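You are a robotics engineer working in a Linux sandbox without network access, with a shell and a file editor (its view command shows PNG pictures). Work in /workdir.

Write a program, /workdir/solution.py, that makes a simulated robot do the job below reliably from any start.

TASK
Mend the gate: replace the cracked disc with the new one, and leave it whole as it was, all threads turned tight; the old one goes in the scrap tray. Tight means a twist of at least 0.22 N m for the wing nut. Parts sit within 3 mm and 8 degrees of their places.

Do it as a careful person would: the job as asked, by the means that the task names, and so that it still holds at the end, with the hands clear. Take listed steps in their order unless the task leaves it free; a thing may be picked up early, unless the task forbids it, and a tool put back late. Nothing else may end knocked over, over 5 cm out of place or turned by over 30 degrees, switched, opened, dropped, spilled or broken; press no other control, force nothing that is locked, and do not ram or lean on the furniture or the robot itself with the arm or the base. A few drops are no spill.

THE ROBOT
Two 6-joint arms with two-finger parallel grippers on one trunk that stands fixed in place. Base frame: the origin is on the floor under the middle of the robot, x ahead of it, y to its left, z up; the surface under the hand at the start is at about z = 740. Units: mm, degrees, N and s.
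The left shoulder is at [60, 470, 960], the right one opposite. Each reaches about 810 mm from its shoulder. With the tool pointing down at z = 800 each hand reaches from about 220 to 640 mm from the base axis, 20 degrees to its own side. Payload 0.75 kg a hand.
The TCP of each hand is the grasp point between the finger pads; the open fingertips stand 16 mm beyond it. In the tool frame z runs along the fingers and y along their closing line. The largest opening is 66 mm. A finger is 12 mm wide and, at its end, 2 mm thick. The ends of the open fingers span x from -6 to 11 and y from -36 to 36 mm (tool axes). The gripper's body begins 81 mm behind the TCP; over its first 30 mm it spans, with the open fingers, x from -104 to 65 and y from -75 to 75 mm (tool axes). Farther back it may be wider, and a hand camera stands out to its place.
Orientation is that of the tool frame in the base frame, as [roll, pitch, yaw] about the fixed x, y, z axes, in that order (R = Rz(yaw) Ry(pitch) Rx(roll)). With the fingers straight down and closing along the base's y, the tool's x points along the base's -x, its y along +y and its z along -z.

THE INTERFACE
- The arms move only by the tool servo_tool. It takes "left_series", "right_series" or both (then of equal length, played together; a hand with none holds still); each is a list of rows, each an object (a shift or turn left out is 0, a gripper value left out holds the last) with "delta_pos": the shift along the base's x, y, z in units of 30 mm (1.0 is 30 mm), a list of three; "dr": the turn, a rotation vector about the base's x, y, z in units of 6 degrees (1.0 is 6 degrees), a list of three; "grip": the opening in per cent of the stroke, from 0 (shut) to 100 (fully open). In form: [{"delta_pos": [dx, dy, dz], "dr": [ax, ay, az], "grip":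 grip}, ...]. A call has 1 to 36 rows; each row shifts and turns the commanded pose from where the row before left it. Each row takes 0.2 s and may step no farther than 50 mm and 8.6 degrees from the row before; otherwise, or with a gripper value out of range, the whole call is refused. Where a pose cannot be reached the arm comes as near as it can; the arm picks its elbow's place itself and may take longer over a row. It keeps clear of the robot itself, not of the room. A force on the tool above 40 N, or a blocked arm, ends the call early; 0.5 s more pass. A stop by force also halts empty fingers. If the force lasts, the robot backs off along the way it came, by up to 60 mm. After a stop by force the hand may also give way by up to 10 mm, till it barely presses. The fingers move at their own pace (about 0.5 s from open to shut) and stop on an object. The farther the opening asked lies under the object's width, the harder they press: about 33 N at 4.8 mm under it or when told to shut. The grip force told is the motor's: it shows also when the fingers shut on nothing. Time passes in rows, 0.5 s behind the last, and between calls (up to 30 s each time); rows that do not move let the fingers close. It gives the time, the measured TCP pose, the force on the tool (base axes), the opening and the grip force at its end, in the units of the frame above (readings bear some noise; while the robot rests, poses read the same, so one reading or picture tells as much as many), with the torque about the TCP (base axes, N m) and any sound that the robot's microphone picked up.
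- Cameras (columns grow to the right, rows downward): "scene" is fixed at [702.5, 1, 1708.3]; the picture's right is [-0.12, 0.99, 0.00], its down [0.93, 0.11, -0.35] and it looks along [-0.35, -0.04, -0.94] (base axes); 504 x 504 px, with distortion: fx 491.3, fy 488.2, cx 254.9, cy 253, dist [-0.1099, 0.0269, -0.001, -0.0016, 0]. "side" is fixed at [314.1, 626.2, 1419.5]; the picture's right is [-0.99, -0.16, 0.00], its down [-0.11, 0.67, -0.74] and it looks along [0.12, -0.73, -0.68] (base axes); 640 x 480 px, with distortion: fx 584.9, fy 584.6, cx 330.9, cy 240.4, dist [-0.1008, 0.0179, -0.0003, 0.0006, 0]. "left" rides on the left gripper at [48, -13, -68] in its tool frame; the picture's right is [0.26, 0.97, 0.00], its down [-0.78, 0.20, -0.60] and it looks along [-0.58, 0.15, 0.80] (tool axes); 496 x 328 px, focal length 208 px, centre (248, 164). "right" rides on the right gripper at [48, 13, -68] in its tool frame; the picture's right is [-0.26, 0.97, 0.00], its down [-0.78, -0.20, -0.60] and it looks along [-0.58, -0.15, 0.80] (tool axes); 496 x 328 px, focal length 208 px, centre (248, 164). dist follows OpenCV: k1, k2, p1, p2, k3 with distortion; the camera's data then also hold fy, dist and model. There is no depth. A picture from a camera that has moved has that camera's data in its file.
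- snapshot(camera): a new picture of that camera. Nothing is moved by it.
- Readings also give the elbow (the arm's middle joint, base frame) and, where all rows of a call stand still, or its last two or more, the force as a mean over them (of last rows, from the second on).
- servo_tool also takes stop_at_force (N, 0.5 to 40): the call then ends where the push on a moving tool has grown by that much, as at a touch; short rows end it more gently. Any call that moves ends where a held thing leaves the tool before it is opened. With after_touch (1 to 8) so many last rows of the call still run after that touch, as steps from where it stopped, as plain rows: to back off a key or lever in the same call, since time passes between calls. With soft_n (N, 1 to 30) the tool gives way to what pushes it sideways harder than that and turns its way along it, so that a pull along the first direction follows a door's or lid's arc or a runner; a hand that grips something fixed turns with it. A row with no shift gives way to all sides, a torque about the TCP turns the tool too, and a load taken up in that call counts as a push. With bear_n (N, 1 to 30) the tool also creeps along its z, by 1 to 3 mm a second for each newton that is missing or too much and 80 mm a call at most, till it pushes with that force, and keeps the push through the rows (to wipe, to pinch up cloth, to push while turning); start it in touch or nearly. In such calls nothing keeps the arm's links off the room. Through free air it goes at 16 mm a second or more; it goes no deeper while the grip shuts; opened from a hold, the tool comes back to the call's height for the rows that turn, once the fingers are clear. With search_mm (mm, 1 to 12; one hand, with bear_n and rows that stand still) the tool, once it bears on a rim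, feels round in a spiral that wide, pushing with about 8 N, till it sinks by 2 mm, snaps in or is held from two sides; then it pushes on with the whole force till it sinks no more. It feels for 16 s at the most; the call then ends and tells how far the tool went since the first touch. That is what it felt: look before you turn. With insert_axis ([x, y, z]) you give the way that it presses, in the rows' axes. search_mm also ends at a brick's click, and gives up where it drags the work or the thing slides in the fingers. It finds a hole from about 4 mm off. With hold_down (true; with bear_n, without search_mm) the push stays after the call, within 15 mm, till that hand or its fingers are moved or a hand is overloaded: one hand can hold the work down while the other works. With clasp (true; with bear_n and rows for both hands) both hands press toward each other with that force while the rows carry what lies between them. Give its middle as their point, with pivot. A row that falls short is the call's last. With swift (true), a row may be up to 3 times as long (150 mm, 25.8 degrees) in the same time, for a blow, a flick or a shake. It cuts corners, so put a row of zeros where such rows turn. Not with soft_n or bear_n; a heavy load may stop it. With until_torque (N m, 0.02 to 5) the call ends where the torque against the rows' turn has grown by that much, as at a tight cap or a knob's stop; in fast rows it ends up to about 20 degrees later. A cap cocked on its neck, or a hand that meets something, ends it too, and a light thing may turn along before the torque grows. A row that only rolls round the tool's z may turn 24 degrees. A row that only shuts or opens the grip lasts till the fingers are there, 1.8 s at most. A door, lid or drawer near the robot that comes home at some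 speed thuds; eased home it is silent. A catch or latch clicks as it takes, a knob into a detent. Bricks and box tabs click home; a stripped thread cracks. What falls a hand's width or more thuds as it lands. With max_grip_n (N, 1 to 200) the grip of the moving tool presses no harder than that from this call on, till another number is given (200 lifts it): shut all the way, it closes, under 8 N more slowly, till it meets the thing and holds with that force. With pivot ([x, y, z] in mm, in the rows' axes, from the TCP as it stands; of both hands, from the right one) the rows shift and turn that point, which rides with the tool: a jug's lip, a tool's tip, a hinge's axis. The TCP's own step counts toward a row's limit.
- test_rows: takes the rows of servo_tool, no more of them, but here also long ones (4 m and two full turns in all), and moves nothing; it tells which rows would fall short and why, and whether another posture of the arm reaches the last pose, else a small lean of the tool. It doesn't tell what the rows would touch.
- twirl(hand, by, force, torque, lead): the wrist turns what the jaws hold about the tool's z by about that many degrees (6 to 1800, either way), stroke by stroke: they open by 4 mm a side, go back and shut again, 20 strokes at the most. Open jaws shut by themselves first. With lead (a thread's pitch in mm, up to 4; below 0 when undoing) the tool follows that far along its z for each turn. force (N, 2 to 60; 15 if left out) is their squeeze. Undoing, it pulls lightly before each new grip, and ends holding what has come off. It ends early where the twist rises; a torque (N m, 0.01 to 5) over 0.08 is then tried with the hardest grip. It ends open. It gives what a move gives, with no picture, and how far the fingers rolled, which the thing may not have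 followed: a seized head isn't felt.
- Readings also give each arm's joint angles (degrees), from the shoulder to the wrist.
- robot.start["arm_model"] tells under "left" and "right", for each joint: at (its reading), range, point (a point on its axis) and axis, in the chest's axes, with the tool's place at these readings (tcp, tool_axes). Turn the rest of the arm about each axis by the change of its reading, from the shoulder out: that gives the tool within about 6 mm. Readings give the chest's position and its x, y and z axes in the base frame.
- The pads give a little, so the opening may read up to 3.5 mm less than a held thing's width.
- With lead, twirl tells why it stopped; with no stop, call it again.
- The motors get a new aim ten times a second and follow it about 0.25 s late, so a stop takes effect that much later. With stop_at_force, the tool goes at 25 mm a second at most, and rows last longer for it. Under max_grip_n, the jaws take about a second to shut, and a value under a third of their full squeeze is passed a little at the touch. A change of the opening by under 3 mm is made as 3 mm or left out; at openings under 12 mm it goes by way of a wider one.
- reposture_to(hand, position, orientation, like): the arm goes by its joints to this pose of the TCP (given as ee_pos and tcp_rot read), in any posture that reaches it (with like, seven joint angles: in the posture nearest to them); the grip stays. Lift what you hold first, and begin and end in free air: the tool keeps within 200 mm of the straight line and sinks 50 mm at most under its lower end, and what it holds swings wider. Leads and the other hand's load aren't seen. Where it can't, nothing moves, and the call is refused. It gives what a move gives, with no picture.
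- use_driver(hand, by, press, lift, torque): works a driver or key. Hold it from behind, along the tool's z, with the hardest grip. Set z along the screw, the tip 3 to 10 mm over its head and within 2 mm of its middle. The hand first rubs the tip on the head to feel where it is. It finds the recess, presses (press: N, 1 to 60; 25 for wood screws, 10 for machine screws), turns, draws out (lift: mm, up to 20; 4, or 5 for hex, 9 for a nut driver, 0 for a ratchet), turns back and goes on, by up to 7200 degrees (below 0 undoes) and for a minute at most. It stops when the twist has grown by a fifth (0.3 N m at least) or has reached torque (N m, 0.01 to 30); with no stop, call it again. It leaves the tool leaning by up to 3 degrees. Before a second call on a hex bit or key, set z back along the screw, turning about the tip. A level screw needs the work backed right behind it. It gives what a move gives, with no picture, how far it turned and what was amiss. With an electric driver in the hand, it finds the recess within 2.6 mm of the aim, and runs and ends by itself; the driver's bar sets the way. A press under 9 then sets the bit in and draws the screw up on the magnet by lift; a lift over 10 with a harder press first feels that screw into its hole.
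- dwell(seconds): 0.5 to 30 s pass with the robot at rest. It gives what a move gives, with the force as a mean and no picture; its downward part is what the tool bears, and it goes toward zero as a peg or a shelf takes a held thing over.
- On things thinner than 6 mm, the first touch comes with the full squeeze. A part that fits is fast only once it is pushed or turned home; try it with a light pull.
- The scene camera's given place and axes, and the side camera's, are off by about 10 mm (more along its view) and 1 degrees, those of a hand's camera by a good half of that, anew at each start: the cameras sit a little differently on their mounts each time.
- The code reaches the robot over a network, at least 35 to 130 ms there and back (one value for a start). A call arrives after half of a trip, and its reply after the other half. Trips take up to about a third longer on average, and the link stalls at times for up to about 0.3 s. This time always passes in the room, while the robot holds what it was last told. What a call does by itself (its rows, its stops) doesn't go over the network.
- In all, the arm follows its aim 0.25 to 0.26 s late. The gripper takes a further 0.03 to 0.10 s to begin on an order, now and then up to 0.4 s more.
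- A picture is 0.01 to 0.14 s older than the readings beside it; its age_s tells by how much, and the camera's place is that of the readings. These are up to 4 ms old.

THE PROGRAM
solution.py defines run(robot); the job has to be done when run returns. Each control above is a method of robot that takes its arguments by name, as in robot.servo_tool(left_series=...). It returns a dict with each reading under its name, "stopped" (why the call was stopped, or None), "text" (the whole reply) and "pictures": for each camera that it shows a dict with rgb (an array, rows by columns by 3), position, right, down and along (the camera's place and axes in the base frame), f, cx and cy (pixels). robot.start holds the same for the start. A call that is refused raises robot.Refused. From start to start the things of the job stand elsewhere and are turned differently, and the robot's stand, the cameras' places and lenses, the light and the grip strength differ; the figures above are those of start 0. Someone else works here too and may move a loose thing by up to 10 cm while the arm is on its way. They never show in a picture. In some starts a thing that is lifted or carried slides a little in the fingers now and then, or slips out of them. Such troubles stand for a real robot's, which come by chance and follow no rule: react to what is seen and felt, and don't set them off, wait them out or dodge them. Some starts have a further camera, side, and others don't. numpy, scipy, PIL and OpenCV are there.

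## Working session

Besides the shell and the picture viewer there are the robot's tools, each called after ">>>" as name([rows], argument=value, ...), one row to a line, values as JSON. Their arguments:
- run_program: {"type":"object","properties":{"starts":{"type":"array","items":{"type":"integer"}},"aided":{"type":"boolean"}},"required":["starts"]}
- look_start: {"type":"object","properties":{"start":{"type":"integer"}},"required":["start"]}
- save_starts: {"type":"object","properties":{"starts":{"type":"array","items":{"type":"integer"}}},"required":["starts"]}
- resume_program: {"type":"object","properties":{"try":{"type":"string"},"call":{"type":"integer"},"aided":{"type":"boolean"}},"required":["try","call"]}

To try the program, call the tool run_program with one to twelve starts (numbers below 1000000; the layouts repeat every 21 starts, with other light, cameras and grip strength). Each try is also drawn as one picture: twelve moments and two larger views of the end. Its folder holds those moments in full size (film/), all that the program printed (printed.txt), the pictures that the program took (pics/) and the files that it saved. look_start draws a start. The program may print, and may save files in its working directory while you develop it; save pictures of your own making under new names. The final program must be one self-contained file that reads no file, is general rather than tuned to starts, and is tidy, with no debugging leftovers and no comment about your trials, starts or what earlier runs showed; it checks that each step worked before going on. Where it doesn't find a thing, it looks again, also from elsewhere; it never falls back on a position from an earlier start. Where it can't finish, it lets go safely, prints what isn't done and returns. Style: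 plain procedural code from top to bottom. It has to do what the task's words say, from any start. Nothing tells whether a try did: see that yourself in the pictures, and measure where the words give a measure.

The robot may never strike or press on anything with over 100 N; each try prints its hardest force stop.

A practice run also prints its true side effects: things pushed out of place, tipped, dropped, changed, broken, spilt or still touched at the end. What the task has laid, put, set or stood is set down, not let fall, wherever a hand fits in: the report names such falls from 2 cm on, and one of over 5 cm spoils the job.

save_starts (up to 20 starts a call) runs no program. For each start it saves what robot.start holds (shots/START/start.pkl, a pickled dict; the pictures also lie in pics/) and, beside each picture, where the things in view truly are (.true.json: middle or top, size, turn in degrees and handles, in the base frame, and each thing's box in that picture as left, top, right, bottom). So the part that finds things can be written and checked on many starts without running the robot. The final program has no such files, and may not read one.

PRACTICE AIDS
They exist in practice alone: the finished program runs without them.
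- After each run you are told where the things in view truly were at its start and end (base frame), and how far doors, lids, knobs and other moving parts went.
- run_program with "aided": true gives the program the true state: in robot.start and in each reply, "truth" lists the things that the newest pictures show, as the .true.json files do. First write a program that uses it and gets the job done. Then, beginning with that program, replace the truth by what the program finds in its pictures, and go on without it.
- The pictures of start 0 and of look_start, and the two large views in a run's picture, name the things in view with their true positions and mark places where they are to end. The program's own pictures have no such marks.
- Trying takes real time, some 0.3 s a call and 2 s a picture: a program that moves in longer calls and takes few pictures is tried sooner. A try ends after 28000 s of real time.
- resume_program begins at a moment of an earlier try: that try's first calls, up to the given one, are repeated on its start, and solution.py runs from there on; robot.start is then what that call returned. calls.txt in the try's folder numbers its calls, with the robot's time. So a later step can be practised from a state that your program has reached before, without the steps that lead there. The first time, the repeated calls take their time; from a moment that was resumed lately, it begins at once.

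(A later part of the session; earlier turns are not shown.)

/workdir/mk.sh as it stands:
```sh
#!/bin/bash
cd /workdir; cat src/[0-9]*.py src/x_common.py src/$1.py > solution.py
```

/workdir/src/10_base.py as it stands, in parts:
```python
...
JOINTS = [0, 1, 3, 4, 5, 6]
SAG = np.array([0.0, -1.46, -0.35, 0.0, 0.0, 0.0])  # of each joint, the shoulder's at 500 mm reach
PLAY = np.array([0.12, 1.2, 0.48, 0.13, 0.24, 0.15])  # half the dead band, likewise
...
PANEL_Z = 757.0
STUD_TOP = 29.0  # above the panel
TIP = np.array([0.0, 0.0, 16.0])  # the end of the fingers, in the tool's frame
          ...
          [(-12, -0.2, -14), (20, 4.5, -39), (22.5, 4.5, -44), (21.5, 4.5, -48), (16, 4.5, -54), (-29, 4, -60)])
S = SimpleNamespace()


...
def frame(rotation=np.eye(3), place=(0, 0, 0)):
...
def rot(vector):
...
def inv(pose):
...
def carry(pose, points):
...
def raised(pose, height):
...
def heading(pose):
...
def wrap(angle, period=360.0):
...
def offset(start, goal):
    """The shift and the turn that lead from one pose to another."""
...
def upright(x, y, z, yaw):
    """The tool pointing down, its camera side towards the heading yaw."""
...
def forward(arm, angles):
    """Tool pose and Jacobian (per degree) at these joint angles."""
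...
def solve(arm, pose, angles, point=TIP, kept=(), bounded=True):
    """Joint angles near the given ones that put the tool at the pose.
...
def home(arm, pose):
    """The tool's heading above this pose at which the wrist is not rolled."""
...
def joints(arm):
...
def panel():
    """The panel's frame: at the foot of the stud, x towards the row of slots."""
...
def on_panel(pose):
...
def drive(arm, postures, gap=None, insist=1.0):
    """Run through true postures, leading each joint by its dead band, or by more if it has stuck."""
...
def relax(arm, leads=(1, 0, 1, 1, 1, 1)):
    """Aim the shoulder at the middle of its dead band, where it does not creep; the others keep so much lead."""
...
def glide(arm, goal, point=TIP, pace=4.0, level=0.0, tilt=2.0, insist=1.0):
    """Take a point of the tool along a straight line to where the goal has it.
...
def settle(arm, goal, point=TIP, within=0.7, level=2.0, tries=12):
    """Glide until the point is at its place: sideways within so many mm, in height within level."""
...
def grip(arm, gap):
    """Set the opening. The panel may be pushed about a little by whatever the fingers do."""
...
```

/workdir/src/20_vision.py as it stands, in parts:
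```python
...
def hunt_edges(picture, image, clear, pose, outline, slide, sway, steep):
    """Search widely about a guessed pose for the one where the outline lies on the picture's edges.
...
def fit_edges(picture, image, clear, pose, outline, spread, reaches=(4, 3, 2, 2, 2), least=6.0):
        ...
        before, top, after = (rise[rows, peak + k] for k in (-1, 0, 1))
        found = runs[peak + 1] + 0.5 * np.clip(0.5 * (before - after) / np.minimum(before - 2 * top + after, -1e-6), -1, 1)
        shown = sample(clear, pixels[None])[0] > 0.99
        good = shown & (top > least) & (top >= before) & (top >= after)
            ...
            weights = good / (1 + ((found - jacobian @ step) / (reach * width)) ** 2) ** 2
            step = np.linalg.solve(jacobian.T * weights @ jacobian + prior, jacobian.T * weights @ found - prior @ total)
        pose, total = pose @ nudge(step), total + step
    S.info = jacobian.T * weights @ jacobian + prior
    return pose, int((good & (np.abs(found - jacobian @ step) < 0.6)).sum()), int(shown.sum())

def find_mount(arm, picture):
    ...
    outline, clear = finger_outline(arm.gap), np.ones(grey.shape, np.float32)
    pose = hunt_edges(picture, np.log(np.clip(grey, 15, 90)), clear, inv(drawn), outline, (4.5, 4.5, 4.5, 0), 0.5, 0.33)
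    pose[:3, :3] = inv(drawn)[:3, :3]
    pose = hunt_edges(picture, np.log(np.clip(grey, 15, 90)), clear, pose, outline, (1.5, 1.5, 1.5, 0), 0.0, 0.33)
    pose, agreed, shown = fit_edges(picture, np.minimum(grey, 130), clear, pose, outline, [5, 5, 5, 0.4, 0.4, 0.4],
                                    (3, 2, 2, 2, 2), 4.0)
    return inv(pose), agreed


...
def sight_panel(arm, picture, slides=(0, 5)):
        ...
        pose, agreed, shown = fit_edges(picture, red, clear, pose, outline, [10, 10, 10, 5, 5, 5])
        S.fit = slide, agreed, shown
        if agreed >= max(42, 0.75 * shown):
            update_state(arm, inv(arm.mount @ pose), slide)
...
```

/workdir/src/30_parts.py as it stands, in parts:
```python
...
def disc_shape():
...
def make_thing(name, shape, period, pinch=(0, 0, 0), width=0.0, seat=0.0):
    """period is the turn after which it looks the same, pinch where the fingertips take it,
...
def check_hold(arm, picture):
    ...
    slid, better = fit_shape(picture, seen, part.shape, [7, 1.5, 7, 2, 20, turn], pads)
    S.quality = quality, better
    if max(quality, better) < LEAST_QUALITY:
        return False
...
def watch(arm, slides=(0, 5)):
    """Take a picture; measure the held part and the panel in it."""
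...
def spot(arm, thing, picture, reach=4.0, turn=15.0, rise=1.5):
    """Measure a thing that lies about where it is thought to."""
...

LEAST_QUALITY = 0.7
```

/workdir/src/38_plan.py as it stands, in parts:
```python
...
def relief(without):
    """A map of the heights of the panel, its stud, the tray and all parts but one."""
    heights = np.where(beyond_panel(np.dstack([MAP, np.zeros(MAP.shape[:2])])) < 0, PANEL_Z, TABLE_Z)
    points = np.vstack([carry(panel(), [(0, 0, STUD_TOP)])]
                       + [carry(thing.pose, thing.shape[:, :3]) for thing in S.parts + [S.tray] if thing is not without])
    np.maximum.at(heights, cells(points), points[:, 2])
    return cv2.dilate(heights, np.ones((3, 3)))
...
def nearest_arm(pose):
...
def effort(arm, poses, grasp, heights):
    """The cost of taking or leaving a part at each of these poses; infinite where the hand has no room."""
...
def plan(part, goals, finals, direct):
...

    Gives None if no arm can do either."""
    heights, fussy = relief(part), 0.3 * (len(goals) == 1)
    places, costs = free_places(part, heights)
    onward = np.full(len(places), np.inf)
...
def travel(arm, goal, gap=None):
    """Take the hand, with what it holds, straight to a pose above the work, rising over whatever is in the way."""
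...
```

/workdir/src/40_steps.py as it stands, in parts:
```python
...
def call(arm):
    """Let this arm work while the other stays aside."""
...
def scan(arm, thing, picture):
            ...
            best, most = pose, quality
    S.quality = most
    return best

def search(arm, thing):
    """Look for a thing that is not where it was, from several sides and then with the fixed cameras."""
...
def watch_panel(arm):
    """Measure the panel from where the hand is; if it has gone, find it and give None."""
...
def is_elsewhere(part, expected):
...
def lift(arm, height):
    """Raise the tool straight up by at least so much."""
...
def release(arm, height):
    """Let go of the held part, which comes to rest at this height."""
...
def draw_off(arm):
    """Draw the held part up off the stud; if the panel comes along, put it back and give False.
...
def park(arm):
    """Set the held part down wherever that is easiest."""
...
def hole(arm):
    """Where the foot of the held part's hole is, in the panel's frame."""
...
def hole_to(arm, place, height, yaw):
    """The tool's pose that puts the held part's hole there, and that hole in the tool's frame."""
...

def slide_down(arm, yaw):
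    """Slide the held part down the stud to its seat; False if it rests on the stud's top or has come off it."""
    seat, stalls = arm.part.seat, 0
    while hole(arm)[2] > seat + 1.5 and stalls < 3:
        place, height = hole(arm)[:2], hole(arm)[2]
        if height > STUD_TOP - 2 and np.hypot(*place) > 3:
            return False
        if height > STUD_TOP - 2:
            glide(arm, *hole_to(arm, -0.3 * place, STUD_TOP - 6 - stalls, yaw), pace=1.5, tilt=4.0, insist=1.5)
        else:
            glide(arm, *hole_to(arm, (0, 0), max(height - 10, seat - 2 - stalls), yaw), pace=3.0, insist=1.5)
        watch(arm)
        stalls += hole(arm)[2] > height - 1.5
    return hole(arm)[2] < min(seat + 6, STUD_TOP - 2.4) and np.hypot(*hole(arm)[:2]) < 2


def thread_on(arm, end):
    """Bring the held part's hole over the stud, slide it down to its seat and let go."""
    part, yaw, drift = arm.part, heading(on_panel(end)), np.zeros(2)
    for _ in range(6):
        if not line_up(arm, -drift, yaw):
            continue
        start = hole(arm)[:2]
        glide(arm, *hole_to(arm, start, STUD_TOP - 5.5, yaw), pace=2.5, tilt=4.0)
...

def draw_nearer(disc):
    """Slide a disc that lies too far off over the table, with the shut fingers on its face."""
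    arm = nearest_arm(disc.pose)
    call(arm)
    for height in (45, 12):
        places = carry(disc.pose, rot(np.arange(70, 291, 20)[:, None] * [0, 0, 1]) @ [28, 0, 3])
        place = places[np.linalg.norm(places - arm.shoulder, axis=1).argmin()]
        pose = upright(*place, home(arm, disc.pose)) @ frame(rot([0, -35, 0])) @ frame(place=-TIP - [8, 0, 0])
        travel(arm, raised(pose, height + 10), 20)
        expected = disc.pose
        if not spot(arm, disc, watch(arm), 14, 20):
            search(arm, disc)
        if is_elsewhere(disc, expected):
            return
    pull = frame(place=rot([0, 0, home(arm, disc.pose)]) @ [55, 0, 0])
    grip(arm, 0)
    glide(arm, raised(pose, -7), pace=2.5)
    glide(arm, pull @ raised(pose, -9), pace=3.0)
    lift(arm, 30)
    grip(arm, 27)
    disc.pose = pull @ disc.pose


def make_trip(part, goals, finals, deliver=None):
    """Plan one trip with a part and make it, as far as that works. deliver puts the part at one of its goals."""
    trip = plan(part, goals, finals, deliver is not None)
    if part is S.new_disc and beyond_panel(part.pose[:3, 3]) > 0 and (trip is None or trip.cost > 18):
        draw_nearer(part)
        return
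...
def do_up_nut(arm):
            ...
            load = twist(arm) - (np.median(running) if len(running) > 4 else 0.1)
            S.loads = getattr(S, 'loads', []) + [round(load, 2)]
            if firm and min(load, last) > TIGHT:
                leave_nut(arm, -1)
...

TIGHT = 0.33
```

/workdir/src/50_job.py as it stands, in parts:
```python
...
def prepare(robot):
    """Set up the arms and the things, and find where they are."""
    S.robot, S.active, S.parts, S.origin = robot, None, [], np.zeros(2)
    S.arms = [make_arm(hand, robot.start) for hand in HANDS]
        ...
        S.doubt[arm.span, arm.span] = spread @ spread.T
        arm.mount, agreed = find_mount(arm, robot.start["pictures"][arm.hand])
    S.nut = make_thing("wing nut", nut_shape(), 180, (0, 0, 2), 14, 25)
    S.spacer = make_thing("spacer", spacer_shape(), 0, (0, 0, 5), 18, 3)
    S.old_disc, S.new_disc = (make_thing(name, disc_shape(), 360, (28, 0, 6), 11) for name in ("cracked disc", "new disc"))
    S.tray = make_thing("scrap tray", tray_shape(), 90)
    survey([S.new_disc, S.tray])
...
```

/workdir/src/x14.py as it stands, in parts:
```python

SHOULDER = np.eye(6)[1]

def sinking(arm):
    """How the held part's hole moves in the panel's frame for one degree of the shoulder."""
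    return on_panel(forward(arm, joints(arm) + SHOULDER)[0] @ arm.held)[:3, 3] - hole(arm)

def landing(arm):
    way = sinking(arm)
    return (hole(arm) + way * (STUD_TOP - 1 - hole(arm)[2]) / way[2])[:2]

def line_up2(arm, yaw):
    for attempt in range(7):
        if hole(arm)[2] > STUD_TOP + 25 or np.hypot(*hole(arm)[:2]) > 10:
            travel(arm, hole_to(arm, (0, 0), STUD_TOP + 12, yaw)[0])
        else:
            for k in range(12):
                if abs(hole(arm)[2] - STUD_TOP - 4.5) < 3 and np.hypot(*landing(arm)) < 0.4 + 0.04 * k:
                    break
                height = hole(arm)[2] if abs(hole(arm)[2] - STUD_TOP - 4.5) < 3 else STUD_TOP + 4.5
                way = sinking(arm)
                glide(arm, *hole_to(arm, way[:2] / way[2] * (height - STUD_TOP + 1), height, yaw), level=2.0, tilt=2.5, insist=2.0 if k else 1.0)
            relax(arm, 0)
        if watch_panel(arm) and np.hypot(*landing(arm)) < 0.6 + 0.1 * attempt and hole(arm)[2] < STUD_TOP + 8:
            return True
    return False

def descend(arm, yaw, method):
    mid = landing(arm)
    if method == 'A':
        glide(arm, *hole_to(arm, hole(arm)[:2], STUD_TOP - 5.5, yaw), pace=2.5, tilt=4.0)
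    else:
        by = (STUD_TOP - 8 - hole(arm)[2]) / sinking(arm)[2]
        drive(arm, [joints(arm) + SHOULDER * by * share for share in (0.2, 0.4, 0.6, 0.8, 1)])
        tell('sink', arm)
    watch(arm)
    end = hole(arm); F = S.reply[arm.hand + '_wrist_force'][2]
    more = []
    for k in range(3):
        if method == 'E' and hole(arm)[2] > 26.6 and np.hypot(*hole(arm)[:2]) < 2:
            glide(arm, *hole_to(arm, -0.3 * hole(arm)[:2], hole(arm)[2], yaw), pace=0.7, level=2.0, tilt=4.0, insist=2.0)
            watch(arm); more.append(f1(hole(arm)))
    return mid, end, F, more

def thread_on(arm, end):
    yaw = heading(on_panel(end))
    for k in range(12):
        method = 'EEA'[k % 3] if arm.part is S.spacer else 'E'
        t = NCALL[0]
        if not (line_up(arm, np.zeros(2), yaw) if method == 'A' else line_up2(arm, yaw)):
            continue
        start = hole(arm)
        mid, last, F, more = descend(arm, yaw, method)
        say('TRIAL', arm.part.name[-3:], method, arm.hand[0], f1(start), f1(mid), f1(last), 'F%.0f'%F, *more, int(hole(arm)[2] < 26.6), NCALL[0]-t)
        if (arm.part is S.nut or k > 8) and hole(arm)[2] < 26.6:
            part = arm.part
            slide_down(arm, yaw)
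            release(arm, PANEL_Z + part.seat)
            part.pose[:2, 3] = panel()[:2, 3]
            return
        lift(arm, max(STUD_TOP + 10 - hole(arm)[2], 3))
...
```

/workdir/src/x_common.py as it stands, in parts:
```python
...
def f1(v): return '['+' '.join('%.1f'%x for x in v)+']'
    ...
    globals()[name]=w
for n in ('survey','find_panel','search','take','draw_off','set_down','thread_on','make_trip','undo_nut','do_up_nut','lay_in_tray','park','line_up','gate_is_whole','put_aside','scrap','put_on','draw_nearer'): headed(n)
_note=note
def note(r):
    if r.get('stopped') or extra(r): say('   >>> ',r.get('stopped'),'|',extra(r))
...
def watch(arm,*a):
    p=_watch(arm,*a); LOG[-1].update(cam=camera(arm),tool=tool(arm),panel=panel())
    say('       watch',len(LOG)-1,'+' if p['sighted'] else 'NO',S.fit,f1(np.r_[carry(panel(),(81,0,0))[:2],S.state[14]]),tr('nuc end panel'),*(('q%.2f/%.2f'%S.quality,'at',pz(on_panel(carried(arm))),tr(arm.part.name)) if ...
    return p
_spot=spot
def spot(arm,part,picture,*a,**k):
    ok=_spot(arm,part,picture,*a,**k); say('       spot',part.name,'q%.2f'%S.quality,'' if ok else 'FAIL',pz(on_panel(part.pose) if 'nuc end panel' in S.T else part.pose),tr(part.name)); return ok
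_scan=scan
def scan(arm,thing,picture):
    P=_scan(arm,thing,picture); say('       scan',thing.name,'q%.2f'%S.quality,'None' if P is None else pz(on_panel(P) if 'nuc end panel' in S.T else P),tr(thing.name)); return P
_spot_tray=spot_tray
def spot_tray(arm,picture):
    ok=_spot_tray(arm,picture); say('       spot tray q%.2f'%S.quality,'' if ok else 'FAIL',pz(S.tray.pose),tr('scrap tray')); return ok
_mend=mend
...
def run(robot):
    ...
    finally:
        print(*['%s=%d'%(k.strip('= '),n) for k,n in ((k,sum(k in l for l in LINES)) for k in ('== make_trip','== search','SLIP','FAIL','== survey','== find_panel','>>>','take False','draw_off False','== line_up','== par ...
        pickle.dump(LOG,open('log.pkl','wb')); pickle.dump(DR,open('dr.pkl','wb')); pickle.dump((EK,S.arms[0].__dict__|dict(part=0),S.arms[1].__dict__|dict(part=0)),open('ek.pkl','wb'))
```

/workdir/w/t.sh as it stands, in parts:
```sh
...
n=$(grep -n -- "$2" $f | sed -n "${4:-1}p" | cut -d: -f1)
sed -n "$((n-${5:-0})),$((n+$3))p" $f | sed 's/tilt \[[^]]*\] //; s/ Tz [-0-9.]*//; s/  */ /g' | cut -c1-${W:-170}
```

```bash
cd /workdir && rm -rf src_bak3 && cp -r src src_bak3 && cd w && cat > e31.py <<'EOF'
from ed import *
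sub(B,"SAG = np.array","SHOULDER = np.eye(6)[1]\nSAG = np.array")
func(T,'line_up','''
def sinking(arm):
    """How the held part's hole moves over the panel when the shoulder alone goes down by a degree."""
    return on_panel(forward(arm, joints(arm) + SHOULDER)[0] @ arm.held)[:3, 3] - hole(arm)


def approach(arm, height):
    """The place at this height from which the shoulder alone takes the held part's hole onto the stud."""
    way = sinking(arm)
    return way[:2] / way[2] * (height - STUD_TOP + 1)


def astray(arm):
    return np.linalg.norm(hole(arm)[:2] - approach(arm, hole(arm)[2]))


def is_threaded(arm):
    return hole(arm)[2] < STUD_TOP - 2.4 and np.hypot(*hole(arm)[:2]) < 2


def line_up(arm, yaw):
    """Hold the part just above the stud's top, ready to be lowered by the shoulder; False if it does not get there."""
    for attempt in range(7):
        if hole(arm)[2] > STUD_TOP + 25 or np.hypot(*hole(arm)[:2]) > 10:
            travel(arm, hole_to(arm, (0, 0), STUD_TOP + 12, yaw)[0])
        else:
            for step in range(12):
                level = abs(hole(arm)[2] - STUD_TOP - 4.5) < 3
                if level and astray(arm) < 0.4 + 0.04 * step or is_threaded(arm):
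                    break
                height = hole(arm)[2] if level else STUD_TOP + 4.5
                glide(arm, *hole_to(arm, approach(arm, height), height, yaw), level=2.0, tilt=2.5,
                      insist=2.0 if step else 1.0)
            relax(arm, 0)
        if watch_panel(arm) and hole(arm)[2] < STUD_TOP + 8:
            if astray(arm) < 0.6 + 0.1 * attempt or is_threaded(arm):
                return True
    return False
''')
func(T,'slide_down','''
def slide_down(arm, yaw):
    """Slide the held part down the stud to its seat; False if it rests on the stud's top or has come off it.

    The shoulder alone makes the first move, since one joint keeps to its path however much it lags."""
    seat, held, stalls = arm.part.seat, arm.held.copy(), 0
    by = (STUD_TOP - 6.5 - hole(arm)[2]) / sinking(arm)[2]
    drive(arm, [joints(arm) + SHOULDER * by * share for share in np.linspace(0.2, 1, 5)])
    watch(arm)
    while hole(arm)[2] > seat + 1.5 and stalls < 3:
        place, height = hole(arm)[:2], hole(arm)[2]
        if height < STUD_TOP - 2:
            glide(arm, *hole_to(arm, (0, 0), max(height - 10, seat - 2 - stalls), yaw), pace=3.0, insist=1.5)
        elif np.hypot(*place) < 2.5:
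            glide(arm, *hole_to(arm, -0.3 * place, height, yaw), pace=0.7, level=2.0, tilt=4.0, insist=2.0)
        else:
            return False
        watch(arm)
        stalls += hole(arm)[2] > height - 1.5
    if arm.part is S.nut and np.linalg.norm(offset(held, arm.held)[:3]) > 2:
        return False
    return is_threaded(arm) and hole(arm)[2] < seat + 6
''')
func(T,'thread_on','''
def thread_on(arm, end):
    """Bring the held part's hole over the stud, slide it down to its seat and let go."""
    part, yaw = arm.part, heading(on_panel(end))
    for _ in range(6):
        if not line_up(arm, yaw):
            continue
        if slide_down(arm, yaw):
            relax(arm)
            release(arm, PANEL_Z + part.seat)
            part.pose[:2, 3] = panel()[:2, 3]
            return
        if not draw_off(arm):
            return
    park(arm)
''')
func(T,'draw_nearer','''
def draw_nearer(disc):
    """Slide a disc that lies too far off over the table, with the shut fingers in its gate or on its face."""
    arm = nearest_arm(disc.pose)
    call(arm)
    for height in (45, 12):
        places = carry(disc.pose, [(-24, 0, 0)] + [rot([0, 0, angle]) @ [26, 0, 3] for angle in range(70, 291, 20)])
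        distances = np.linalg.norm(places - arm.shoulder, axis=1)
        place = places[0 if distances[0] < distances.min() + 20 else distances.argmin()]
        pose = upright(*place, home(arm, disc.pose)) @ frame(rot([0, -35, 0])) @ frame(place=-TIP - [6, 0, 0])
        travel(arm, raised(pose, height + 10), 20)
        expected = disc.pose
        if not spot(arm, disc, watch(arm), 14, 20):
            search(arm, disc)
        if is_elsewhere(disc, expected):
            return
    pose, pull = disc.pose @ inv(expected) @ pose, rot([0, 0, home(arm, disc.pose)]) @ [55, 0, 0]
    grip(arm, 0)
    settle(arm, raised(pose, 9), within=2.0, level=3.0)
    path = [(0, 0, height) for height in range(4, -13, -3)] + [pull * share - [0, 0, 12] for share in np.arange(21) / 20]
    drive(arm, [solve(arm, frame(place=shift) @ pose, joints(arm)) for shift in path])
    lift(arm, 30)
    grip(arm, 27)
    disc.pose = frame(place=pull * 0.85) @ disc.pose
''')
sub(T,'''(trip is None or trip.cost > 18):
        draw_nearer(part)''','''(trip is None or trip.cost > 18 + 4 * S.pulls):
        S.pulls += 1
        draw_nearer(part)''')
sub(J,"S.robot, S.active, S.parts, S.origin = robot, None, [], np.zeros(2)","S.robot, S.active, S.parts, S.origin, S.pulls = robot, None, [], np.zeros(2), 0")
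sub(X,"'line_up','gate_is_whole'","'line_up','slide_down','gate_is_whole'")
EOF
python e31.py && cd .. && ./mk.sh x12 && python -c "import solution" && rm -f trace.txt
```

```text
(no output)
```

>>> run_program(starts=[59,17,38,32,30], aided=true)

```text
start 59: the program ran to its end; ended at 737 s after 646 calls; force stops 0; side effects: none; picture: runs/033_start59/film.png
truly, at the start (base frame, mm): nuc end panel middle [429.0, -39.0, 763.0], turned -70.0 degrees; new disc middle [671.0, 187.0, 749.0], turned -59.0 degrees; spacer middle [401.0, 37.0, 768.0], turned -70.0 degrees; wing nut middle [401.0, 37.0, 786.0], turned -70.0 degrees; cracked disc middle [401.0, 37.0, 766.0], turned -70.0 degrees; scrap top [425.0, -295.0, 744.0], turned -90.0 degrees; scrap tray middle [425.0, -295.0, 755.0], turned -90.0 degrees; entrance gate leaflet middle [763.0, -164.0, 873.0], turned -105.0 degrees
truly, at the end (base frame, mm): nuc end panel middle [429.0, -32.0, 763.0], turned -69.0 degrees; new disc middle [400.0, 44.0, 766.0], turned -69.0 degrees; spacer middle [401.0, 43.0, 768.0], turned -76.0 degrees; wing nut middle [401.0, 44.0, 786.0], turned -71.0 degrees; cracked disc middle [429.0, -295.0, 753.0], turned -61.0 degrees; scrap top [425.0, -295.0, 744.0], turned -90.0 degrees; honey section middle [320.0, -665.0, 794.0], turned -88.0 degrees; honey section middle [408.0, -669.0, 794.0], turned -91.0 degrees; honey section middle [496.0, -665.0, 794.0], turned -89.0 degrees; scrap tray middle [425.0, -295.0, 755.0], turned -90.0 degrees; honey section middle [584.0, -669.0, 794.0], turned -92.0 degrees
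The gate is mended.
make_trip=9 survey=1 find_panel=3 line_up=3 [2.7 3.1 3.3 3.8 4.6]

start 17: the program ran to its end; ended at 774 s after 692 calls; force stops 0; side effects: none; picture: runs/033_start17/film.png
truly, at the start (base frame, mm): nuc end panel middle [429.0, -39.0, 763.0], turned -70.0 degrees; new disc middle [671.0, 187.0, 749.0], turned -59.0 degrees; spacer middle [401.0, 37.0, 768.0], turned -70.0 degrees; wing nut middle [401.0, 37.0, 786.0], turned -70.0 degrees; cracked disc middle [401.0, 37.0, 766.0], turned -70.0 degrees; scrap top [425.0, -295.0, 744.0], turned -90.0 degrees; scrap tray middle [425.0, -295.0, 755.0], turned -90.0 degrees
truly, at the end (base frame, mm): nuc end panel middle [419.0, -35.0, 763.0], turned -71.0 degrees; new disc middle [393.0, 42.0, 766.0], turned -71.0 degrees; spacer middle [393.0, 42.0, 768.0], turned -66.0 degrees; wing nut middle [392.0, 42.0, 786.0], turned -66.0 degrees; cracked disc middle [426.0, -294.0, 753.0], turned -61.0 degrees; scrap top [425.0, -295.0, 744.0], turned -90.0 degrees; honey section middle [320.0, -665.0, 794.0], turned -88.0 degrees; honey section middle [408.0, -669.0, 794.0], turned -91.0 degrees; honey section middle [496.0, -665.0, 794.0], turned -89.0 degrees; scrap tray middle [425.0, -295.0, 755.0], turned -90.0 degrees; honey section middle [584.0, -669.0, 794.0], turned -92.0 degrees
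The gate is mended.
make_trip=10 survey=1 find_panel=3 line_up=3 [1.9 2.0 3.2 4.2 4.5]

start 38: the program ran to its end; ended at 784 s after 663 calls; force stops 0; side effects: none; picture: runs/033_start38/film.png
truly, at the start (base frame, mm): nuc end panel middle [429.0, -39.0, 763.0], turned -70.0 degrees; new disc middle [671.0, 187.0, 749.0], turned -59.0 degrees; spacer middle [401.0, 37.0, 768.0], turned -70.0 degrees; wing nut middle [401.0, 37.0, 786.0], turned -70.0 degrees; cracked disc middle [401.0, 37.0, 766.0], turned -70.0 degrees; scrap top [425.0, -295.0, 744.0], turned -90.0 degrees; scrap tray middle [425.0, -295.0, 755.0], turned -90.0 degrees
truly, at the end (base frame, mm): nuc end panel middle [424.0, -36.0, 763.0], turned -69.0 degrees; new disc middle [396.0, 39.0, 766.0], turned -69.0 degrees; spacer middle [396.0, 40.0, 768.0], turned -75.0 degrees; wing nut middle [396.0, 39.0, 786.0], turned -63.0 degrees; cracked disc middle [425.0, -301.0, 753.0], turned -61.0 degrees; scrap top [425.0, -295.0, 744.0], turned -90.0 degrees; honey section middle [320.0, -665.0, 794.0], turned -88.0 degrees; honey section middle [408.0, -669.0, 794.0], turned -91.0 degrees; honey section middle [496.0, -665.0, 794.0], turned -89.0 degrees; scrap tray middle [425.0, -295.0, 755.0], turned -90.0 degrees; honey section middle [584.0, -669.0, 794.0], turned -92.0 degrees
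The gate is mended.
make_trip=12 survey=1 find_panel=5 line_up=3 [0.7 1.3 2.7 3.6 4.2]

start 32: the program ran to its end; ended at 718 s after 651 calls; force stops 0; side effects: none; picture: runs/033_start32/film.png
truly, at the start (base frame, mm): nuc end panel middle [372.0, -118.0, 763.0], turned -95.0 degrees; new disc middle [571.0, 71.0, 749.0], turned 44.0 degrees; spacer middle [379.0, -37.0, 768.0], turned -95.0 degrees; wing nut middle [379.0, -37.0, 786.0], turned -95.0 degrees; cracked disc middle [379.0, -37.0, 766.0], turned -95.0 degrees; scrap top [425.0, -345.0, 744.0], turned -90.0 degrees; scrap tray middle [425.0, -345.0, 755.0], turned -90.0 degrees
truly, at the end (base frame, mm): nuc end panel middle [370.0, -124.0, 763.0], turned -95.0 degrees; new disc middle [378.0, -43.0, 766.0], turned -95.0 degrees; spacer middle [377.0, -44.0, 768.0], turned -130.0 degrees; wing nut middle [377.0, -44.0, 786.0], turned 89.0 degrees; cracked disc middle [425.0, -346.0, 753.0], turned -74.0 degrees; scrap top [425.0, -345.0, 744.0], turned -90.0 degrees; scrap tray middle [425.0, -345.0, 755.0], turned -90.0 degrees; honey section middle [320.0, -715.0, 794.0], turned -88.0 degrees; honey section middle [408.0, -719.0, 794.0], turned -91.0 degrees; honey section middle [496.0, -715.0, 794.0], turned -89.0 degrees; honey section middle [584.0, -719.0, 794.0], turned -92.0 degrees
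The gate is mended.
make_trip=10 survey=1 find_panel=3 line_up=3 [0.3 1.0 2.5 3.8 4.7]

start 30: the program ran to its end; ended at 753 s after 701 calls; force stops 0; side effects: none; picture: runs/033_start30/film.png
truly, at the start (base frame, mm): nuc end panel middle [483.0, -158.0, 763.0], turned -88.0 degrees; new disc middle [533.0, 102.0, 749.0], turned 146.0 degrees; spacer middle [481.0, -77.0, 768.0], turned -88.0 degrees; wing nut middle [481.0, -77.0, 786.0], turned -88.0 degrees; cracked disc middle [481.0, -77.0, 766.0], turned -88.0 degrees; scrap top [525.0, -395.0, 744.0], turned -90.0 degrees; scrap tray middle [525.0, -395.0, 755.0], turned -90.0 degrees; entrance gate leaflet middle [762.0, -168.0, 873.0], turned -78.0 degrees
truly, at the end (base frame, mm): nuc end panel middle [478.0, -150.0, 763.0], turned -92.0 degrees; new disc middle [481.0, -69.0, 766.0], turned -92.0 degrees; spacer middle [480.0, -70.0, 768.0], turned -69.0 degrees; wing nut middle [480.0, -69.0, 786.0], turned -87.0 degrees; cracked disc middle [525.0, -397.0, 753.0], turned -75.0 degrees; scrap top [525.0, -395.0, 744.0], turned -90.0 degrees; scrap tray middle [525.0, -395.0, 755.0], turned -90.0 degrees; honey section middle [420.0, -765.0, 794.0], turned -88.0 degrees; honey section middle [508.0, -769.0, 794.0], turned -91.0 degrees; honey section middle [596.0, -765.0, 794.0], turned -89.0 degrees
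The gate is mended.
make_trip=10 survey=1 find_panel=3 line_up=3 [0.2 0.9 2.6 3.5 4.2]
```

```bash
cd /workdir && for r in 033_start59 033_start38; do echo $r; grep -A70 "== draw_nearer" runs/$r/trace.txt | grep -v watch | grep -A10 "gap 0.0" | head -22 | sed 's/tilt \[[^]]*\] //; s/ Tz [-0-9.]*//; s/  */ /g' | cut -c1-150; done; grep -h "== make_trip\|plan \|== draw_nearer\|== find_panel" runs/033_start38/trace.txt | cut -c1-150
```

```text
033_start59
 345 #287 grip l [-51.6 306.5 12.4] yaw -136 gap 0.0 Fz -1.1 
 348 #289 settle l [-49.0 309.7 -3.6] yaw -136 gap 0.0 Fz -0.6 
 358 #293 lift l [-84.7 276.3 19.7] yaw -136 gap 0.0 Fz -1.0 
 359 #294 grip l [-84.7 276.8 20.7] yaw -136 gap 27.0 Fz -0.5 
== make_trip new disc
 plan left way 180 lean -24 cost 11.0 [-61.9 277.3 -15.6 10.4 0.1] -> [36.0 -60.4 0.0 10.4 0.0] False
 362 #296 travel l [-34.8 282.5 39.7] yaw -170 gap 27.0 Fz -0.4 
 spot new disc q1.90 [-61.1 282.0 -15.5 11.4 0.4] T -60 280 -17 y12 t0
== take left new disc 
 366 #299 settle l [-30.9 288.6 13.4] yaw -169 gap 27.0 Fz -0.1 
 spot new disc q1.85 [-61.3 282.0 -15.5 11.4 0.5] T -60 280 -17 y12 t0
 371 #304 settle l [-31.8 286.8 -7.3] yaw -168 gap 27.0 Fz 0.6 
 spot new disc q1.74 [-61.3 281.5 -15.8 11.8 0.5] T -60 280 -17 y12 t0
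033_start38
 352 #285 grip l [-73.5 306.6 19.5] yaw -136 gap 0.0 Fz -0.5 
 355 #287 settle l [-74.3 305.4 -3.9] yaw -135 gap 0.0 Fz -0.3 
 364 #290 lift l [-113.4 271.0 18.1] yaw -135 gap 0.0 Fz -2.1 
 365 #291 grip l [-112.5 270.1 18.1] yaw -135 gap 27.1 Fz -0.5 
== make_trip new disc
 plan left way 180 lean -24 cost 10.6 [-88.1 274.1 -15.4 10.7 0.1] -> [75.1 -36.4 0.0 10.7 0.0] False
 369 #293 travel l [-61.1 279.3 36.8] yaw -170 gap 27.1 Fz -1.3 
 spot new disc q1.64 [-87.3 278.5 -14.6 12.2 0.5] T -84 279 -17 y12 t0
== take left new disc 
 372 #296 settle l [-59.2 284.5 12.5] yaw -168 gap 27.1 Fz -1.1 
 spot new disc q1.63 [-87.2 278.5 -15.7 11.6 0.3] T -84 279 -17 y12 t0
 377 #301 settle l [-58.0 284.4 -4.8] yaw -168 gap 27.1 Fz -1.3 
 spot new disc q1.70 [-87.1 278.8 -15.8 12.2 0.3] T -84 279 -17 y12 t0
== find_panel left
== make_trip wing nut
   plan left way 180 lean 0 cost 6.1 [-0.0 -0.0 25.3 -28.3 0.0] -> [-24.0 70.1 0.0 1.7 0.0] False
== make_trip spacer
   plan left way 180 lean 0 cost 6.7 [0.0 0.0 3.0 0.0 0.0] -> [-79.3 25.7 -17.0 -0.0 0.0] False
== make_trip cracked disc
   plan right way 180 lean 12 cost 2.1 [0.0 0.0 0.0 0.0 0.0] -> [314.7 -98.6 -13.0 9.7 0.0] True
== find_panel right
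== make_trip cracked disc
   plan right way 180 lean 12 cost 1.9 [0.0 0.0 0.0 0.0 0.0] -> [315.7 -104.8 -13.0 9.3 0.0] True
== make_trip new disc
   plan None
== draw_nearer new disc
== find_panel left
== make_trip new disc
   plan None
== draw_nearer new disc
== make_trip new disc
   plan left way 180 lean -24 cost 10.6 [-88.1 274.1 -15.4 10.7 0.1] -> [75.1 -36.4 0.0 10.7 0.0] False
== make_trip new disc
   plan right way 180 lean 0 cost 3.4 [74.5 -36.6 0.0 11.0 0.0] -> [0.0 0.0 0.0 0.0 0.0] True
== find_panel right
== make_trip new disc
   plan right way 180 lean 0 cost 2.9 [74.5 -36.6 0.0 11.0 0.0] -> [-0.0 0.0 0.0 -0.0 0.0] True
== make_trip spacer
   plan left way 180 lean 0 cost 0.7 [-79.5 27.1 -15.4 -0.8 0.0] -> [0.0 -0.0 3.0 0.0 0.0] True
== find_panel left
== make_trip spacer
   plan left way 180 lean 0 cost 0.1 [-77.5 28.8 -15.4 -1.1 0.0] -> [0.0 0.0 3.0 -0.0 0.0] True
== make_trip wing nut
   plan left way 180 lean 0 cost 0.3 [-25.0 68.9 0.0 1.4 0.0] -> [-0.0 0.0 25.0 38.0 0.0] True
```

```bash
cd /workdir && for r in runs/033_*; do echo $r; grep -A12 "== slide_down" $r/trace.txt | awk '/slide_down/{if(s)print s; s=""; on=1; next} /grip/{on=0} on&&/watch/{match($0,/at \[[^]]*\]/); s=s" "substr($0,RSTART+3,RLENGTH-3)} END{print s}' | cut -c1-170; done
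```

```text
runs/033_start17
 [-0.4 -0.8 21.2 -0.2 0.4] [-0.4 -0.8 7.8 -0.0 0.8] [0.3 -0.7 -0.9 0.1 0.7]
 [-0.8 -0.0 20.0 -0.2 0.6] [0.0 -0.1 10.3 -0.2 0.2] [-0.8 0.1 3.2 -0.1 1.1]
 [0.6 0.4 24.5 37.6 1.5]
runs/033_start30
 [1.0 -0.6 19.6 -0.2 0.9] [-0.3 0.7 11.0 0.2 0.6] [-0.4 0.8 3.6 0.2 1.5] [-0.4 0.8 0.2 0.2 2.3]
 [0.8 -0.8 19.5 -0.1 0.5] [-0.6 0.8 10.9 0.1 0.8] [-0.3 0.7 3.6 0.3 1.5]
 [0.2 0.1 24.4 37.6 0.5]
runs/033_start32
 [1.0 -0.3 23.3 0.1 1.1] [0.1 -0.5 12.4 -0.2 0.5] [0.9 -0.6 2.2 -0.2 1.1] [-0.3 1.0 1.9 0.1 0.2] [0.1 0.2 -0.1 0.1 0.9]
 [0.8 -0.7 21.8 -0.2 0.3] [-0.4 0.3 12.5 0.0 1.7] [-0.9 0.3 5.3 0.1 0.2] [-1.0 -0.4 3.2 0.2 0.6]
 [-0.0 0.2 24.8 38.0 0.9]
runs/033_start38
 [1.0 -0.8 20.8 -0.1 0.9] [0.9 -0.7 7.5 -0.2 0.4] [-0.1 0.5 -0.5 0.2 0.5]
 [-0.8 -0.5 22.7 -0.2 0.2] [-1.1 0.1 9.6 -0.0 0.6] [0.0 0.6 3.5 0.0 1.6]
 [0.3 0.2 24.9 38.1 0.8]
runs/033_start59
 [-0.5 -0.6 19.4 0.0 1.4] [-0.4 -0.6 7.1 -0.1 0.7] [-0.2 -0.7 -0.4 -0.1 0.7]
 [-1.0 -0.2 21.3 -0.1 0.2] [-0.9 -0.0 7.3 -0.0 1.4] [0.3 0.4 3.7 -0.1 0.3]
 [0.4 0.4 23.9 38.2 0.1]
```

```bash
cd /workdir && cat src/35_survey.py; grep -l SLIP runs/*/trace.txt | tr '\n' ' '; awk 'length>120{print FILENAME": "FNR}' src/[0-9]*.py
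```

```text
# ---------------------------------------------------------------- the table from above

CELL = 4.0
MAP = np.dstack(np.meshgrid(np.arange(60, 900, CELL), np.arange(-700, 660, CELL), indexing="ij"))


def map_pixels(picture, eye, height):
    """Where each place of the map, at this height, lies in a picture taken from the pose eye."""
    return project(picture, inv(eye), np.dstack([MAP, np.full(MAP.shape[:2], height)]))


def overhead(picture, height):
    """A fixed camera's picture as a map of the plane at this height."""
    return sample(soften(picture["rgb"], 0.8), map_pixels(picture, told_camera(picture), height))


def oblong(length, width, yaw, size):
    """A square piece of map, so many cells to each side, with an oblong about its middle."""
    places = np.moveaxis(np.mgrid[-size:size + 1, -size:size + 1], 0, -1) * CELL @ rot([0, 0, yaw])[:2, :2]
    return (np.abs(places) < [length / 2, width / 2]).all(2), places


def tints(image):
    """Red and blue against green."""
    logs = np.log(image + 8.0)
    return logs[..., 0] - logs[..., 1], logs[..., 2] - logs[..., 1]


def is_red(image):
    red, blue = tints(image)
    return (red > 0.35) & (red + blue > 0.2)


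def is_orange(image):
    red, blue = tints(image)
    return (red > 0.15) & (blue < -0.35) & (red - blue > 0.7)


def map_panel(picture):
    """The panel's frame from a fixed camera's picture, or None."""
    bright, view = overhead(picture, PANEL_Z)[..., 0], inv(told_camera(picture))
    matches = []
    for yaw in range(0, 360, 4):
        inside, places = oblong(250, 196, yaw, 45)
        pattern = inside - 0.55 * (np.linalg.norm(places + [81, 0], axis=2) < 41)
        _, score, _, (column, row) = cv2.minMaxLoc(cv2.matchTemplate(bright, soften(pattern), cv2.TM_CCOEFF_NORMED))
        matches.append((score, *MAP[row + 45, column + 45], yaw))
    best, most = None, 0.55 * len(PANEL)
    for _, x, y, yaw in sorted(matches, reverse=True)[:8]:
        pose, agreed, _ = fit_edges(picture, picture["rgb"][..., 0], np.ones(picture["rgb"].shape[:2], np.float32),
                                    view @ flat(x, y, PANEL_Z, yaw) @ flat(-81, 0, 0), PANEL,
                                    [10, 10, 3, 0.1, 0.1, 5], (3, 3, 2, 2, 1.5, 1.5))
        if agreed > most:
            best, most = inv(view) @ pose, agreed
    return best


def map_thing(picture, thing, coloured, area):
    """A thing's pose from a fixed camera's picture, by its colour, its area and then its edges; or None."""
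    count, _, stats, middles = cv2.connectedComponentsWithStats(
        cv2.morphologyEx(coloured.astype(np.uint8), cv2.MORPH_OPEN, np.ones((3, 3))))
    view, best, most = inv(told_camera(picture)), None, LEAST_QUALITY
    for k in range(1, count):
        if 0.6 < stats[k, cv2.CC_STAT_AREA] * CELL ** 2 / area < 1.5:
            x, y = MAP[0, 0] + CELL * middles[k][::-1]
            pose, quality = fit_shape(picture, view @ flat(x, y, TABLE_Z), thing.shape,
                                      [14, 14, 12, 0, 0, thing.period / 2])
            S.quality = quality
            if quality > most:
                pose = inv(view) @ pose
                best, most = flat(*pose[:2, 3], TABLE_Z, heading(pose)), quality
    return best


def spot_tray(arm, picture):
    """Measure the tray by its red in a hand's picture; a part of it in view is enough."""
    pixels = map_pixels(picture, camera(arm), TABLE_Z + 27)
    votes = (2.0 * is_red(sample(soften(picture["rgb"]), pixels)) - 1) * (sample(picture["clear"], pixels) > 0.99)
    away, fits = np.linalg.norm(MAP - S.tray.pose[:2, 3], axis=2), []
    for turn in range(-45, 45, 5):
        scores = cv2.filter2D(votes, -1, 1.0 * oblong(130, 130, heading(S.tray.pose) + turn, 24)[0])
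        merits = scores - np.where(away < 135, 0.25 * away + 0.3 * abs(turn), np.inf)
        fits.append((merits.max(), scores.flat[merits.argmax()], *MAP.reshape(-1, 2)[merits.argmax()], turn))
    _, score, x, y, turn = max(fits)
    S.quality = score / max(1, (votes[np.linalg.norm(MAP - [x, y], axis=2) < 110] > 0).sum())
    if score < max(40, 0.6 * (votes[np.linalg.norm(MAP - [x, y], axis=2) < 110] > 0).sum()):
        return False
    S.tray.pose = flat(x, y, TABLE_Z, heading(S.tray.pose) + turn)
    return True


def map_bare(picture, board):
    """How far the bare table reaches round each place of the map."""
    image = overhead(picture, TABLE_Z + 8)
    span = np.linalg.norm(MAP - carry(board, (81, 0, 0))[:2], axis=2)
    near, red = (span > 165) & (span < 200), tints(image)[0]
    bare = (soften(red, 1.0) < np.quantile(red[near], 0.3) + 0.12) & (image.max(2) > 15) & (image.max(2) < 235)
    return cv2.distanceTransform(bare.astype(np.uint8), cv2.DIST_L2, 5) * CELL


def survey(wanted):
    """Put both arms aside and find the panel and the wanted things with a fixed camera."""
    for arm in S.arms:
        retire(arm)
    for name in ("scene", "side", "scene"):
        if name not in S.robot.start["pictures"]:
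            continue
        picture = dict(S.robot.snapshot(camera=name)["pictures"][name])
        picture["clear"] = np.ones(picture["rgb"].shape[:2], np.float32)
        board = map_panel(picture)
        image = overhead(picture, TABLE_Z + 8)
        poses = [map_thing(picture, thing, is_red(image), 17500) if thing is S.tray else
                 map_thing(picture, thing, is_orange(image), 4800) for thing in wanted]
        if board is None or any(pose is None for pose in poses):
            continue
        S.board, S.bare = flat(*board[:2, 3], PANEL_Z, heading(board)), map_bare(picture, board)
        shift_panel(np.r_[S.state[:12], board[:2, 3], heading(board)])
        S.doubt[12:], S.doubt[:, 12:] = 0, 0
        S.doubt[12:, 12:] = np.diag([20.0, 20.0, 2.0]) ** 2
        S.skew, S.surveyed = np.eye(4), wanted
        for thing, pose in zip(wanted, poses):
            thing.pose = pose
        return
    raise Trouble("the fixed cameras do not show " + ", ".join(["the panel"] + [thing.name for thing in wanted]))
src/20_vision.py: 131
src/20_vision.py: 140
src/38_plan.py: 20
src/40_steps.py: 317
src/50_job.py: 50
```

```bash
cd /workdir/w && cat > k3.py <<'EOF'
import pickle,sys,glob,numpy as np
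from scipy.spatial.transform import Rotation as R
for pat in sys.argv[1:]:
  for r in sorted(glob.glob('/workdir/runs/%s*/log.pkl'%pat)):
    L=pickle.load(open(r,'rb')); out=[]; first=None; n=0
    for i,l in enumerate(L):
        if l['held'] is None: first=None; continue
        n+=1
        if first is None: first=l['held']; k=0; prev=first; continue
        k+=1
        d=l['held'][:3,3]-prev[:3,3]; a=np.degrees(np.linalg.norm(R.from_matrix(l['held'][:3,:3]@prev[:3,:3].T).as_rotvec()))
        if k>1 and (np.linalg.norm(d)>1.6 or a>5): out.append('%d:%s %.1f %.0f°'%(i-1,l['part'][:3],np.linalg.norm(d),a))
        prev=l['held']
    print(r.split('/')[-2],n,*out)
EOF
python k3.py 025 026 027 030 033
```

```text
025_start0 34
025_start19 45
025_start20 44
025_start21 37 71:spa 1.8 0°
025_start22 39
025_start23 43 66:new 1.9 3° 88:win 0.7 12°
026_start20 35 64:new 1.7 2°
026_start24 31 21:win 1.6 0° 22:win 2.1 0°
026_start25 38 39:spa 4.6 3° 68:new 2.6 3°
026_start26 36 34:spa 1.7 0°
026_start27 21
026_start28 37
026_start29 41 25:win 3.0 2° 26:win 2.3 2°
026_start30 41 68:new 3.9 7°
026_start31 35
026_start32 40
027_start27 43 62:new 2.3 3° 64:new 2.1 3° 65:new 1.9 7°
027_start28 48
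027_start30 54
027_start33 36 61:new 3.5 6° 62:new 2.6 3°
027_start34 39 63:new 2.3 3° 67:new 6.1 10°
027_start35 39 22:win 1.6 0° 72:spa 1.7 0°
027_start36 38 23:win 0.6 6°
027_start37 38
027_start38 36
027_start39 33 23:win 2.3 0°
030_start17 34
030_start28 36
030_start32 38
030_start38 36
030_start39 36 77:win 1.6 1°
030_start59 20
033_start17 32
033_start30 38
033_start32 40
033_start38 34
033_start59 32
```

```bash
cd /workdir/w && cat > e32.py <<'EOF'
from ed import *
sub(V,"    S.info = jacobian.T * weights @ jacobian + prior\n","")
sub(V,"        S.fit = slide, agreed, shown\n","")
sub(P,"    S.quality = quality, better\n","")
sub(P,"    S.quality = quality\n","")
sub(U,"            S.quality = quality\n","")
sub(U,"    S.quality = score / max(1, (votes[np.linalg.norm(MAP - [x, y], axis=2) < 110] > 0).sum())\n","")
sub(T,"    S.quality = most\n","")
sub(T,"            S.loads = getattr(S, 'loads', []) + [round(load, 2)]\n","")
sub(T,"\n\nTIGHT = 0.33\n","")
sub(P,"\n\nLEAST_QUALITY = 0.7\n","")
sub(U,'''CELL = 4.0
MAP = np.dstack(np.meshgrid(np.arange(60, 900, CELL), np.arange(-700, 660, CELL), indexing="ij"))


''','')
sub(B,"S = SimpleNamespace()\n",'''TIGHT = 0.33  # N m over the running twist, at which the nut is left
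LEAST_QUALITY = 0.7  # the support by a picture's edges below which a shape does not count as seen
CELL = 4.0
MAP = np.dstack(np.meshgrid(np.arange(60, 900, CELL), np.arange(-700, 660, CELL), indexing="ij"))
S = SimpleNamespace()  # what is known; S.state holds the bend of both arms' joints and the panel's x, y and heading
''')
sub(V,'''        found = runs[peak + 1] + 0.5 * np.clip(0.5 * (before - after) / np.minimum(before - 2 * top + after, -1e-6), -1, 1)
''','''        curve = np.minimum(before - 2 * top + after, -1e-6)
        found = runs[peak + 1] + 0.5 * np.clip(0.5 * (before - after) / curve, -1, 1)
''')
sub(V,'''            step = np.linalg.solve(jacobian.T * weights @ jacobian + prior, jacobian.T * weights @ found - prior @ total)
''','''            weighted = jacobian.T * weights
            step = np.linalg.solve(weighted @ jacobian + prior, weighted @ found - prior @ total)
''')
sub(V,'''    pose = hunt_edges(picture, np.log(np.clip(grey, 15, 90)), clear, inv(drawn), outline, (4.5, 4.5, 4.5, 0), 0.5, 0.33)
    pose[:3, :3] = inv(drawn)[:3, :3]
    pose = hunt_edges(picture, np.log(np.clip(grey, 15, 90)), clear, pose, outline, (1.5, 1.5, 1.5, 0), 0.0, 0.33)
    pose, agreed, shown = fit_edges(picture, np.minimum(grey, 130), clear, pose, outline, [5, 5, 5, 0.4, 0.4, 0.4],
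                                    (3, 2, 2, 2, 2), 4.0)
    return inv(pose), agreed
''','''    shades = np.log(np.clip(grey, 15, 90))
    pose = hunt_edges(picture, shades, clear, inv(drawn), outline, (4.5, 4.5, 4.5, 0), 0.5, 0.33)
    pose[:3, :3] = inv(drawn)[:3, :3]
    pose = hunt_edges(picture, shades, clear, pose, outline, (1.5, 1.5, 1.5, 0), 0.0, 0.33)
    return inv(fit_edges(picture, np.minimum(grey, 130), clear, pose, outline, [5, 5, 5, 0.4, 0.4, 0.4],
                         (3, 2, 2, 2, 2), 4.0)[0])
''')
sub(J,"arm.mount, agreed = find_mount","arm.mount = find_mount")
sub(L,'''    points = np.vstack([carry(panel(), [(0, 0, STUD_TOP)])]
                       + [carry(thing.pose, thing.shape[:, :3]) for thing in S.parts + [S.tray] if thing is not without])
''','''    things = [thing for thing in S.parts + [S.tray] if thing is not without]
    points = np.vstack([carry(panel(), (0, 0, STUD_TOP))] + [carry(thing.pose, thing.shape[:, :3]) for thing in things])
''')
sub(J,'''    S.old_disc, S.new_disc = (make_thing(name, disc_shape(), 360, (28, 0, 6), 11) for name in ("cracked disc", "new disc"))
''','''    S.old_disc = make_thing("cracked disc", disc_shape(), 360, (28, 0, 6), 11)
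    S.new_disc = make_thing("new disc", disc_shape(), 360, (28, 0, 6), 11)
''')
sub(L,'''    Gives None if no arm can do either."""
    heights, fussy = relief(part), 0.3 * (len(goals) == 1)
''','''    Gives None if no arm can do either. At the stud, which is a single goal, a leaning hand costs extra."""
    heights, lean_cost = relief(part), 0.3 if len(goals) == 1 else 0.0
''')
sub(L,"* fussy","* lean_cost",0)
sub(L,'''            for ends, later, final in ((goals, abs(grasp.lean) * lean_cost, True), (places, onward + 3, False)):
                if len(ends) and not (final and not (direct and any(grasp is other for other in finals))):
                    swing = np.abs(wrap(heading(ends) - heading(start))) * (abs(grasp.lean) + 1) / 600
                    cost = first.min() + effort(arm, ends, grasp, heights) + later + swing
                    trips.append(SimpleNamespace(cost=cost.min(), arm=arm, grasp=grasp, start=start,
                                                 end=ends[cost.argmin()], final=final))
''','''            ways = [(places, onward + 3, False)] if len(places) else []
            if direct and any(grasp is other for other in finals):
                ways.append((goals, abs(grasp.lean) * lean_cost, True))
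            for ends, later, final in ways:
                swing = np.abs(wrap(heading(ends) - heading(start))) * (abs(grasp.lean) + 1) / 600
                cost = first.min() + effort(arm, ends, grasp, heights) + later + swing
                trips.append(SimpleNamespace(cost=cost.min(), arm=arm, grasp=grasp, start=start,
                                             end=ends[cost.argmin()], final=final))
''')
# diagnostics by wrappers
sub(X,"_note=note\n",'''S.fit=None; S.quality=0; S.info=None; S.qs=[0,0]
_fit_edges=fit_edges
def fit_edges(*a,**k):
    out=_fit_edges(*a,**k); S.fit=out[1:]; return out
_fit_shape=fit_shape
def fit_shape(*a,**k):
    out=_fit_shape(*a,**k); S.qs.append(out[1]); return out
_twist=twist
def twist(arm):
    S.loads=getattr(S,'loads',[])+[(S.reply['time_s'],_twist(arm))]; return _twist(arm)
_note=note
''')
sub(X,"'q%.2f/%.2f'%S.quality","'q%.2f/%.2f'%tuple(S.qs[-2:])")
sub(X,"ok=_spot(arm,part,picture,*a,**k); say('       spot',part.name,'q%.2f'%S.quality","n=len(S.qs); ok=_spot(arm,part,picture,*a,**k); say('       spot',part.name,'q%.2f'%max(S.qs[n:])")
sub(X,"P=_scan(arm,thing,picture); say('       scan',thing.name,'q%.2f'%S.quality","n=len(S.qs); P=_scan(arm,thing,picture); say('       scan',thing.name,'q%.2f'%max(S.qs[n:]+[0])")
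sub(X,"say('       spot tray q%.2f'%S.quality,","say('       spot tray',")
sub(X,"f1(10*np.array(getattr(S,'loads',[])[-5:]))","f1(10*np.array(list(dict(getattr(S,'loads',[])).values())[-4:]))")
EOF
python e32.py; cd ..; awk 'length>120{print FILENAME": "FNR}' src/[0-9]*.py; tail -5 src/40_steps.py | cat -A | tail -3; tail -3 src/30_parts.py | cat -A; cat src/[0-9]*.py > /tmp/f.py; python -m pyflakes /tmp/f.py 2>&1 | head; python -m pycodestyle --max-line-length=120 /tmp/f.py 2>&1 | head
```

```text
src/40_steps.py: 316
            if seated(S.new_disc) and on_panel(S.nut.pose)[2, 3] < 21.5:$
                return True$
    return False$
    if picture["sighted"] and abs(above) < 2 and not on_stud(thing):$
        thing.pose[:3, 3] -= ray * above / ray[2]$
    return True$
python3.13: No module named pyflakes
python3.13: No module named pycodestyle
```

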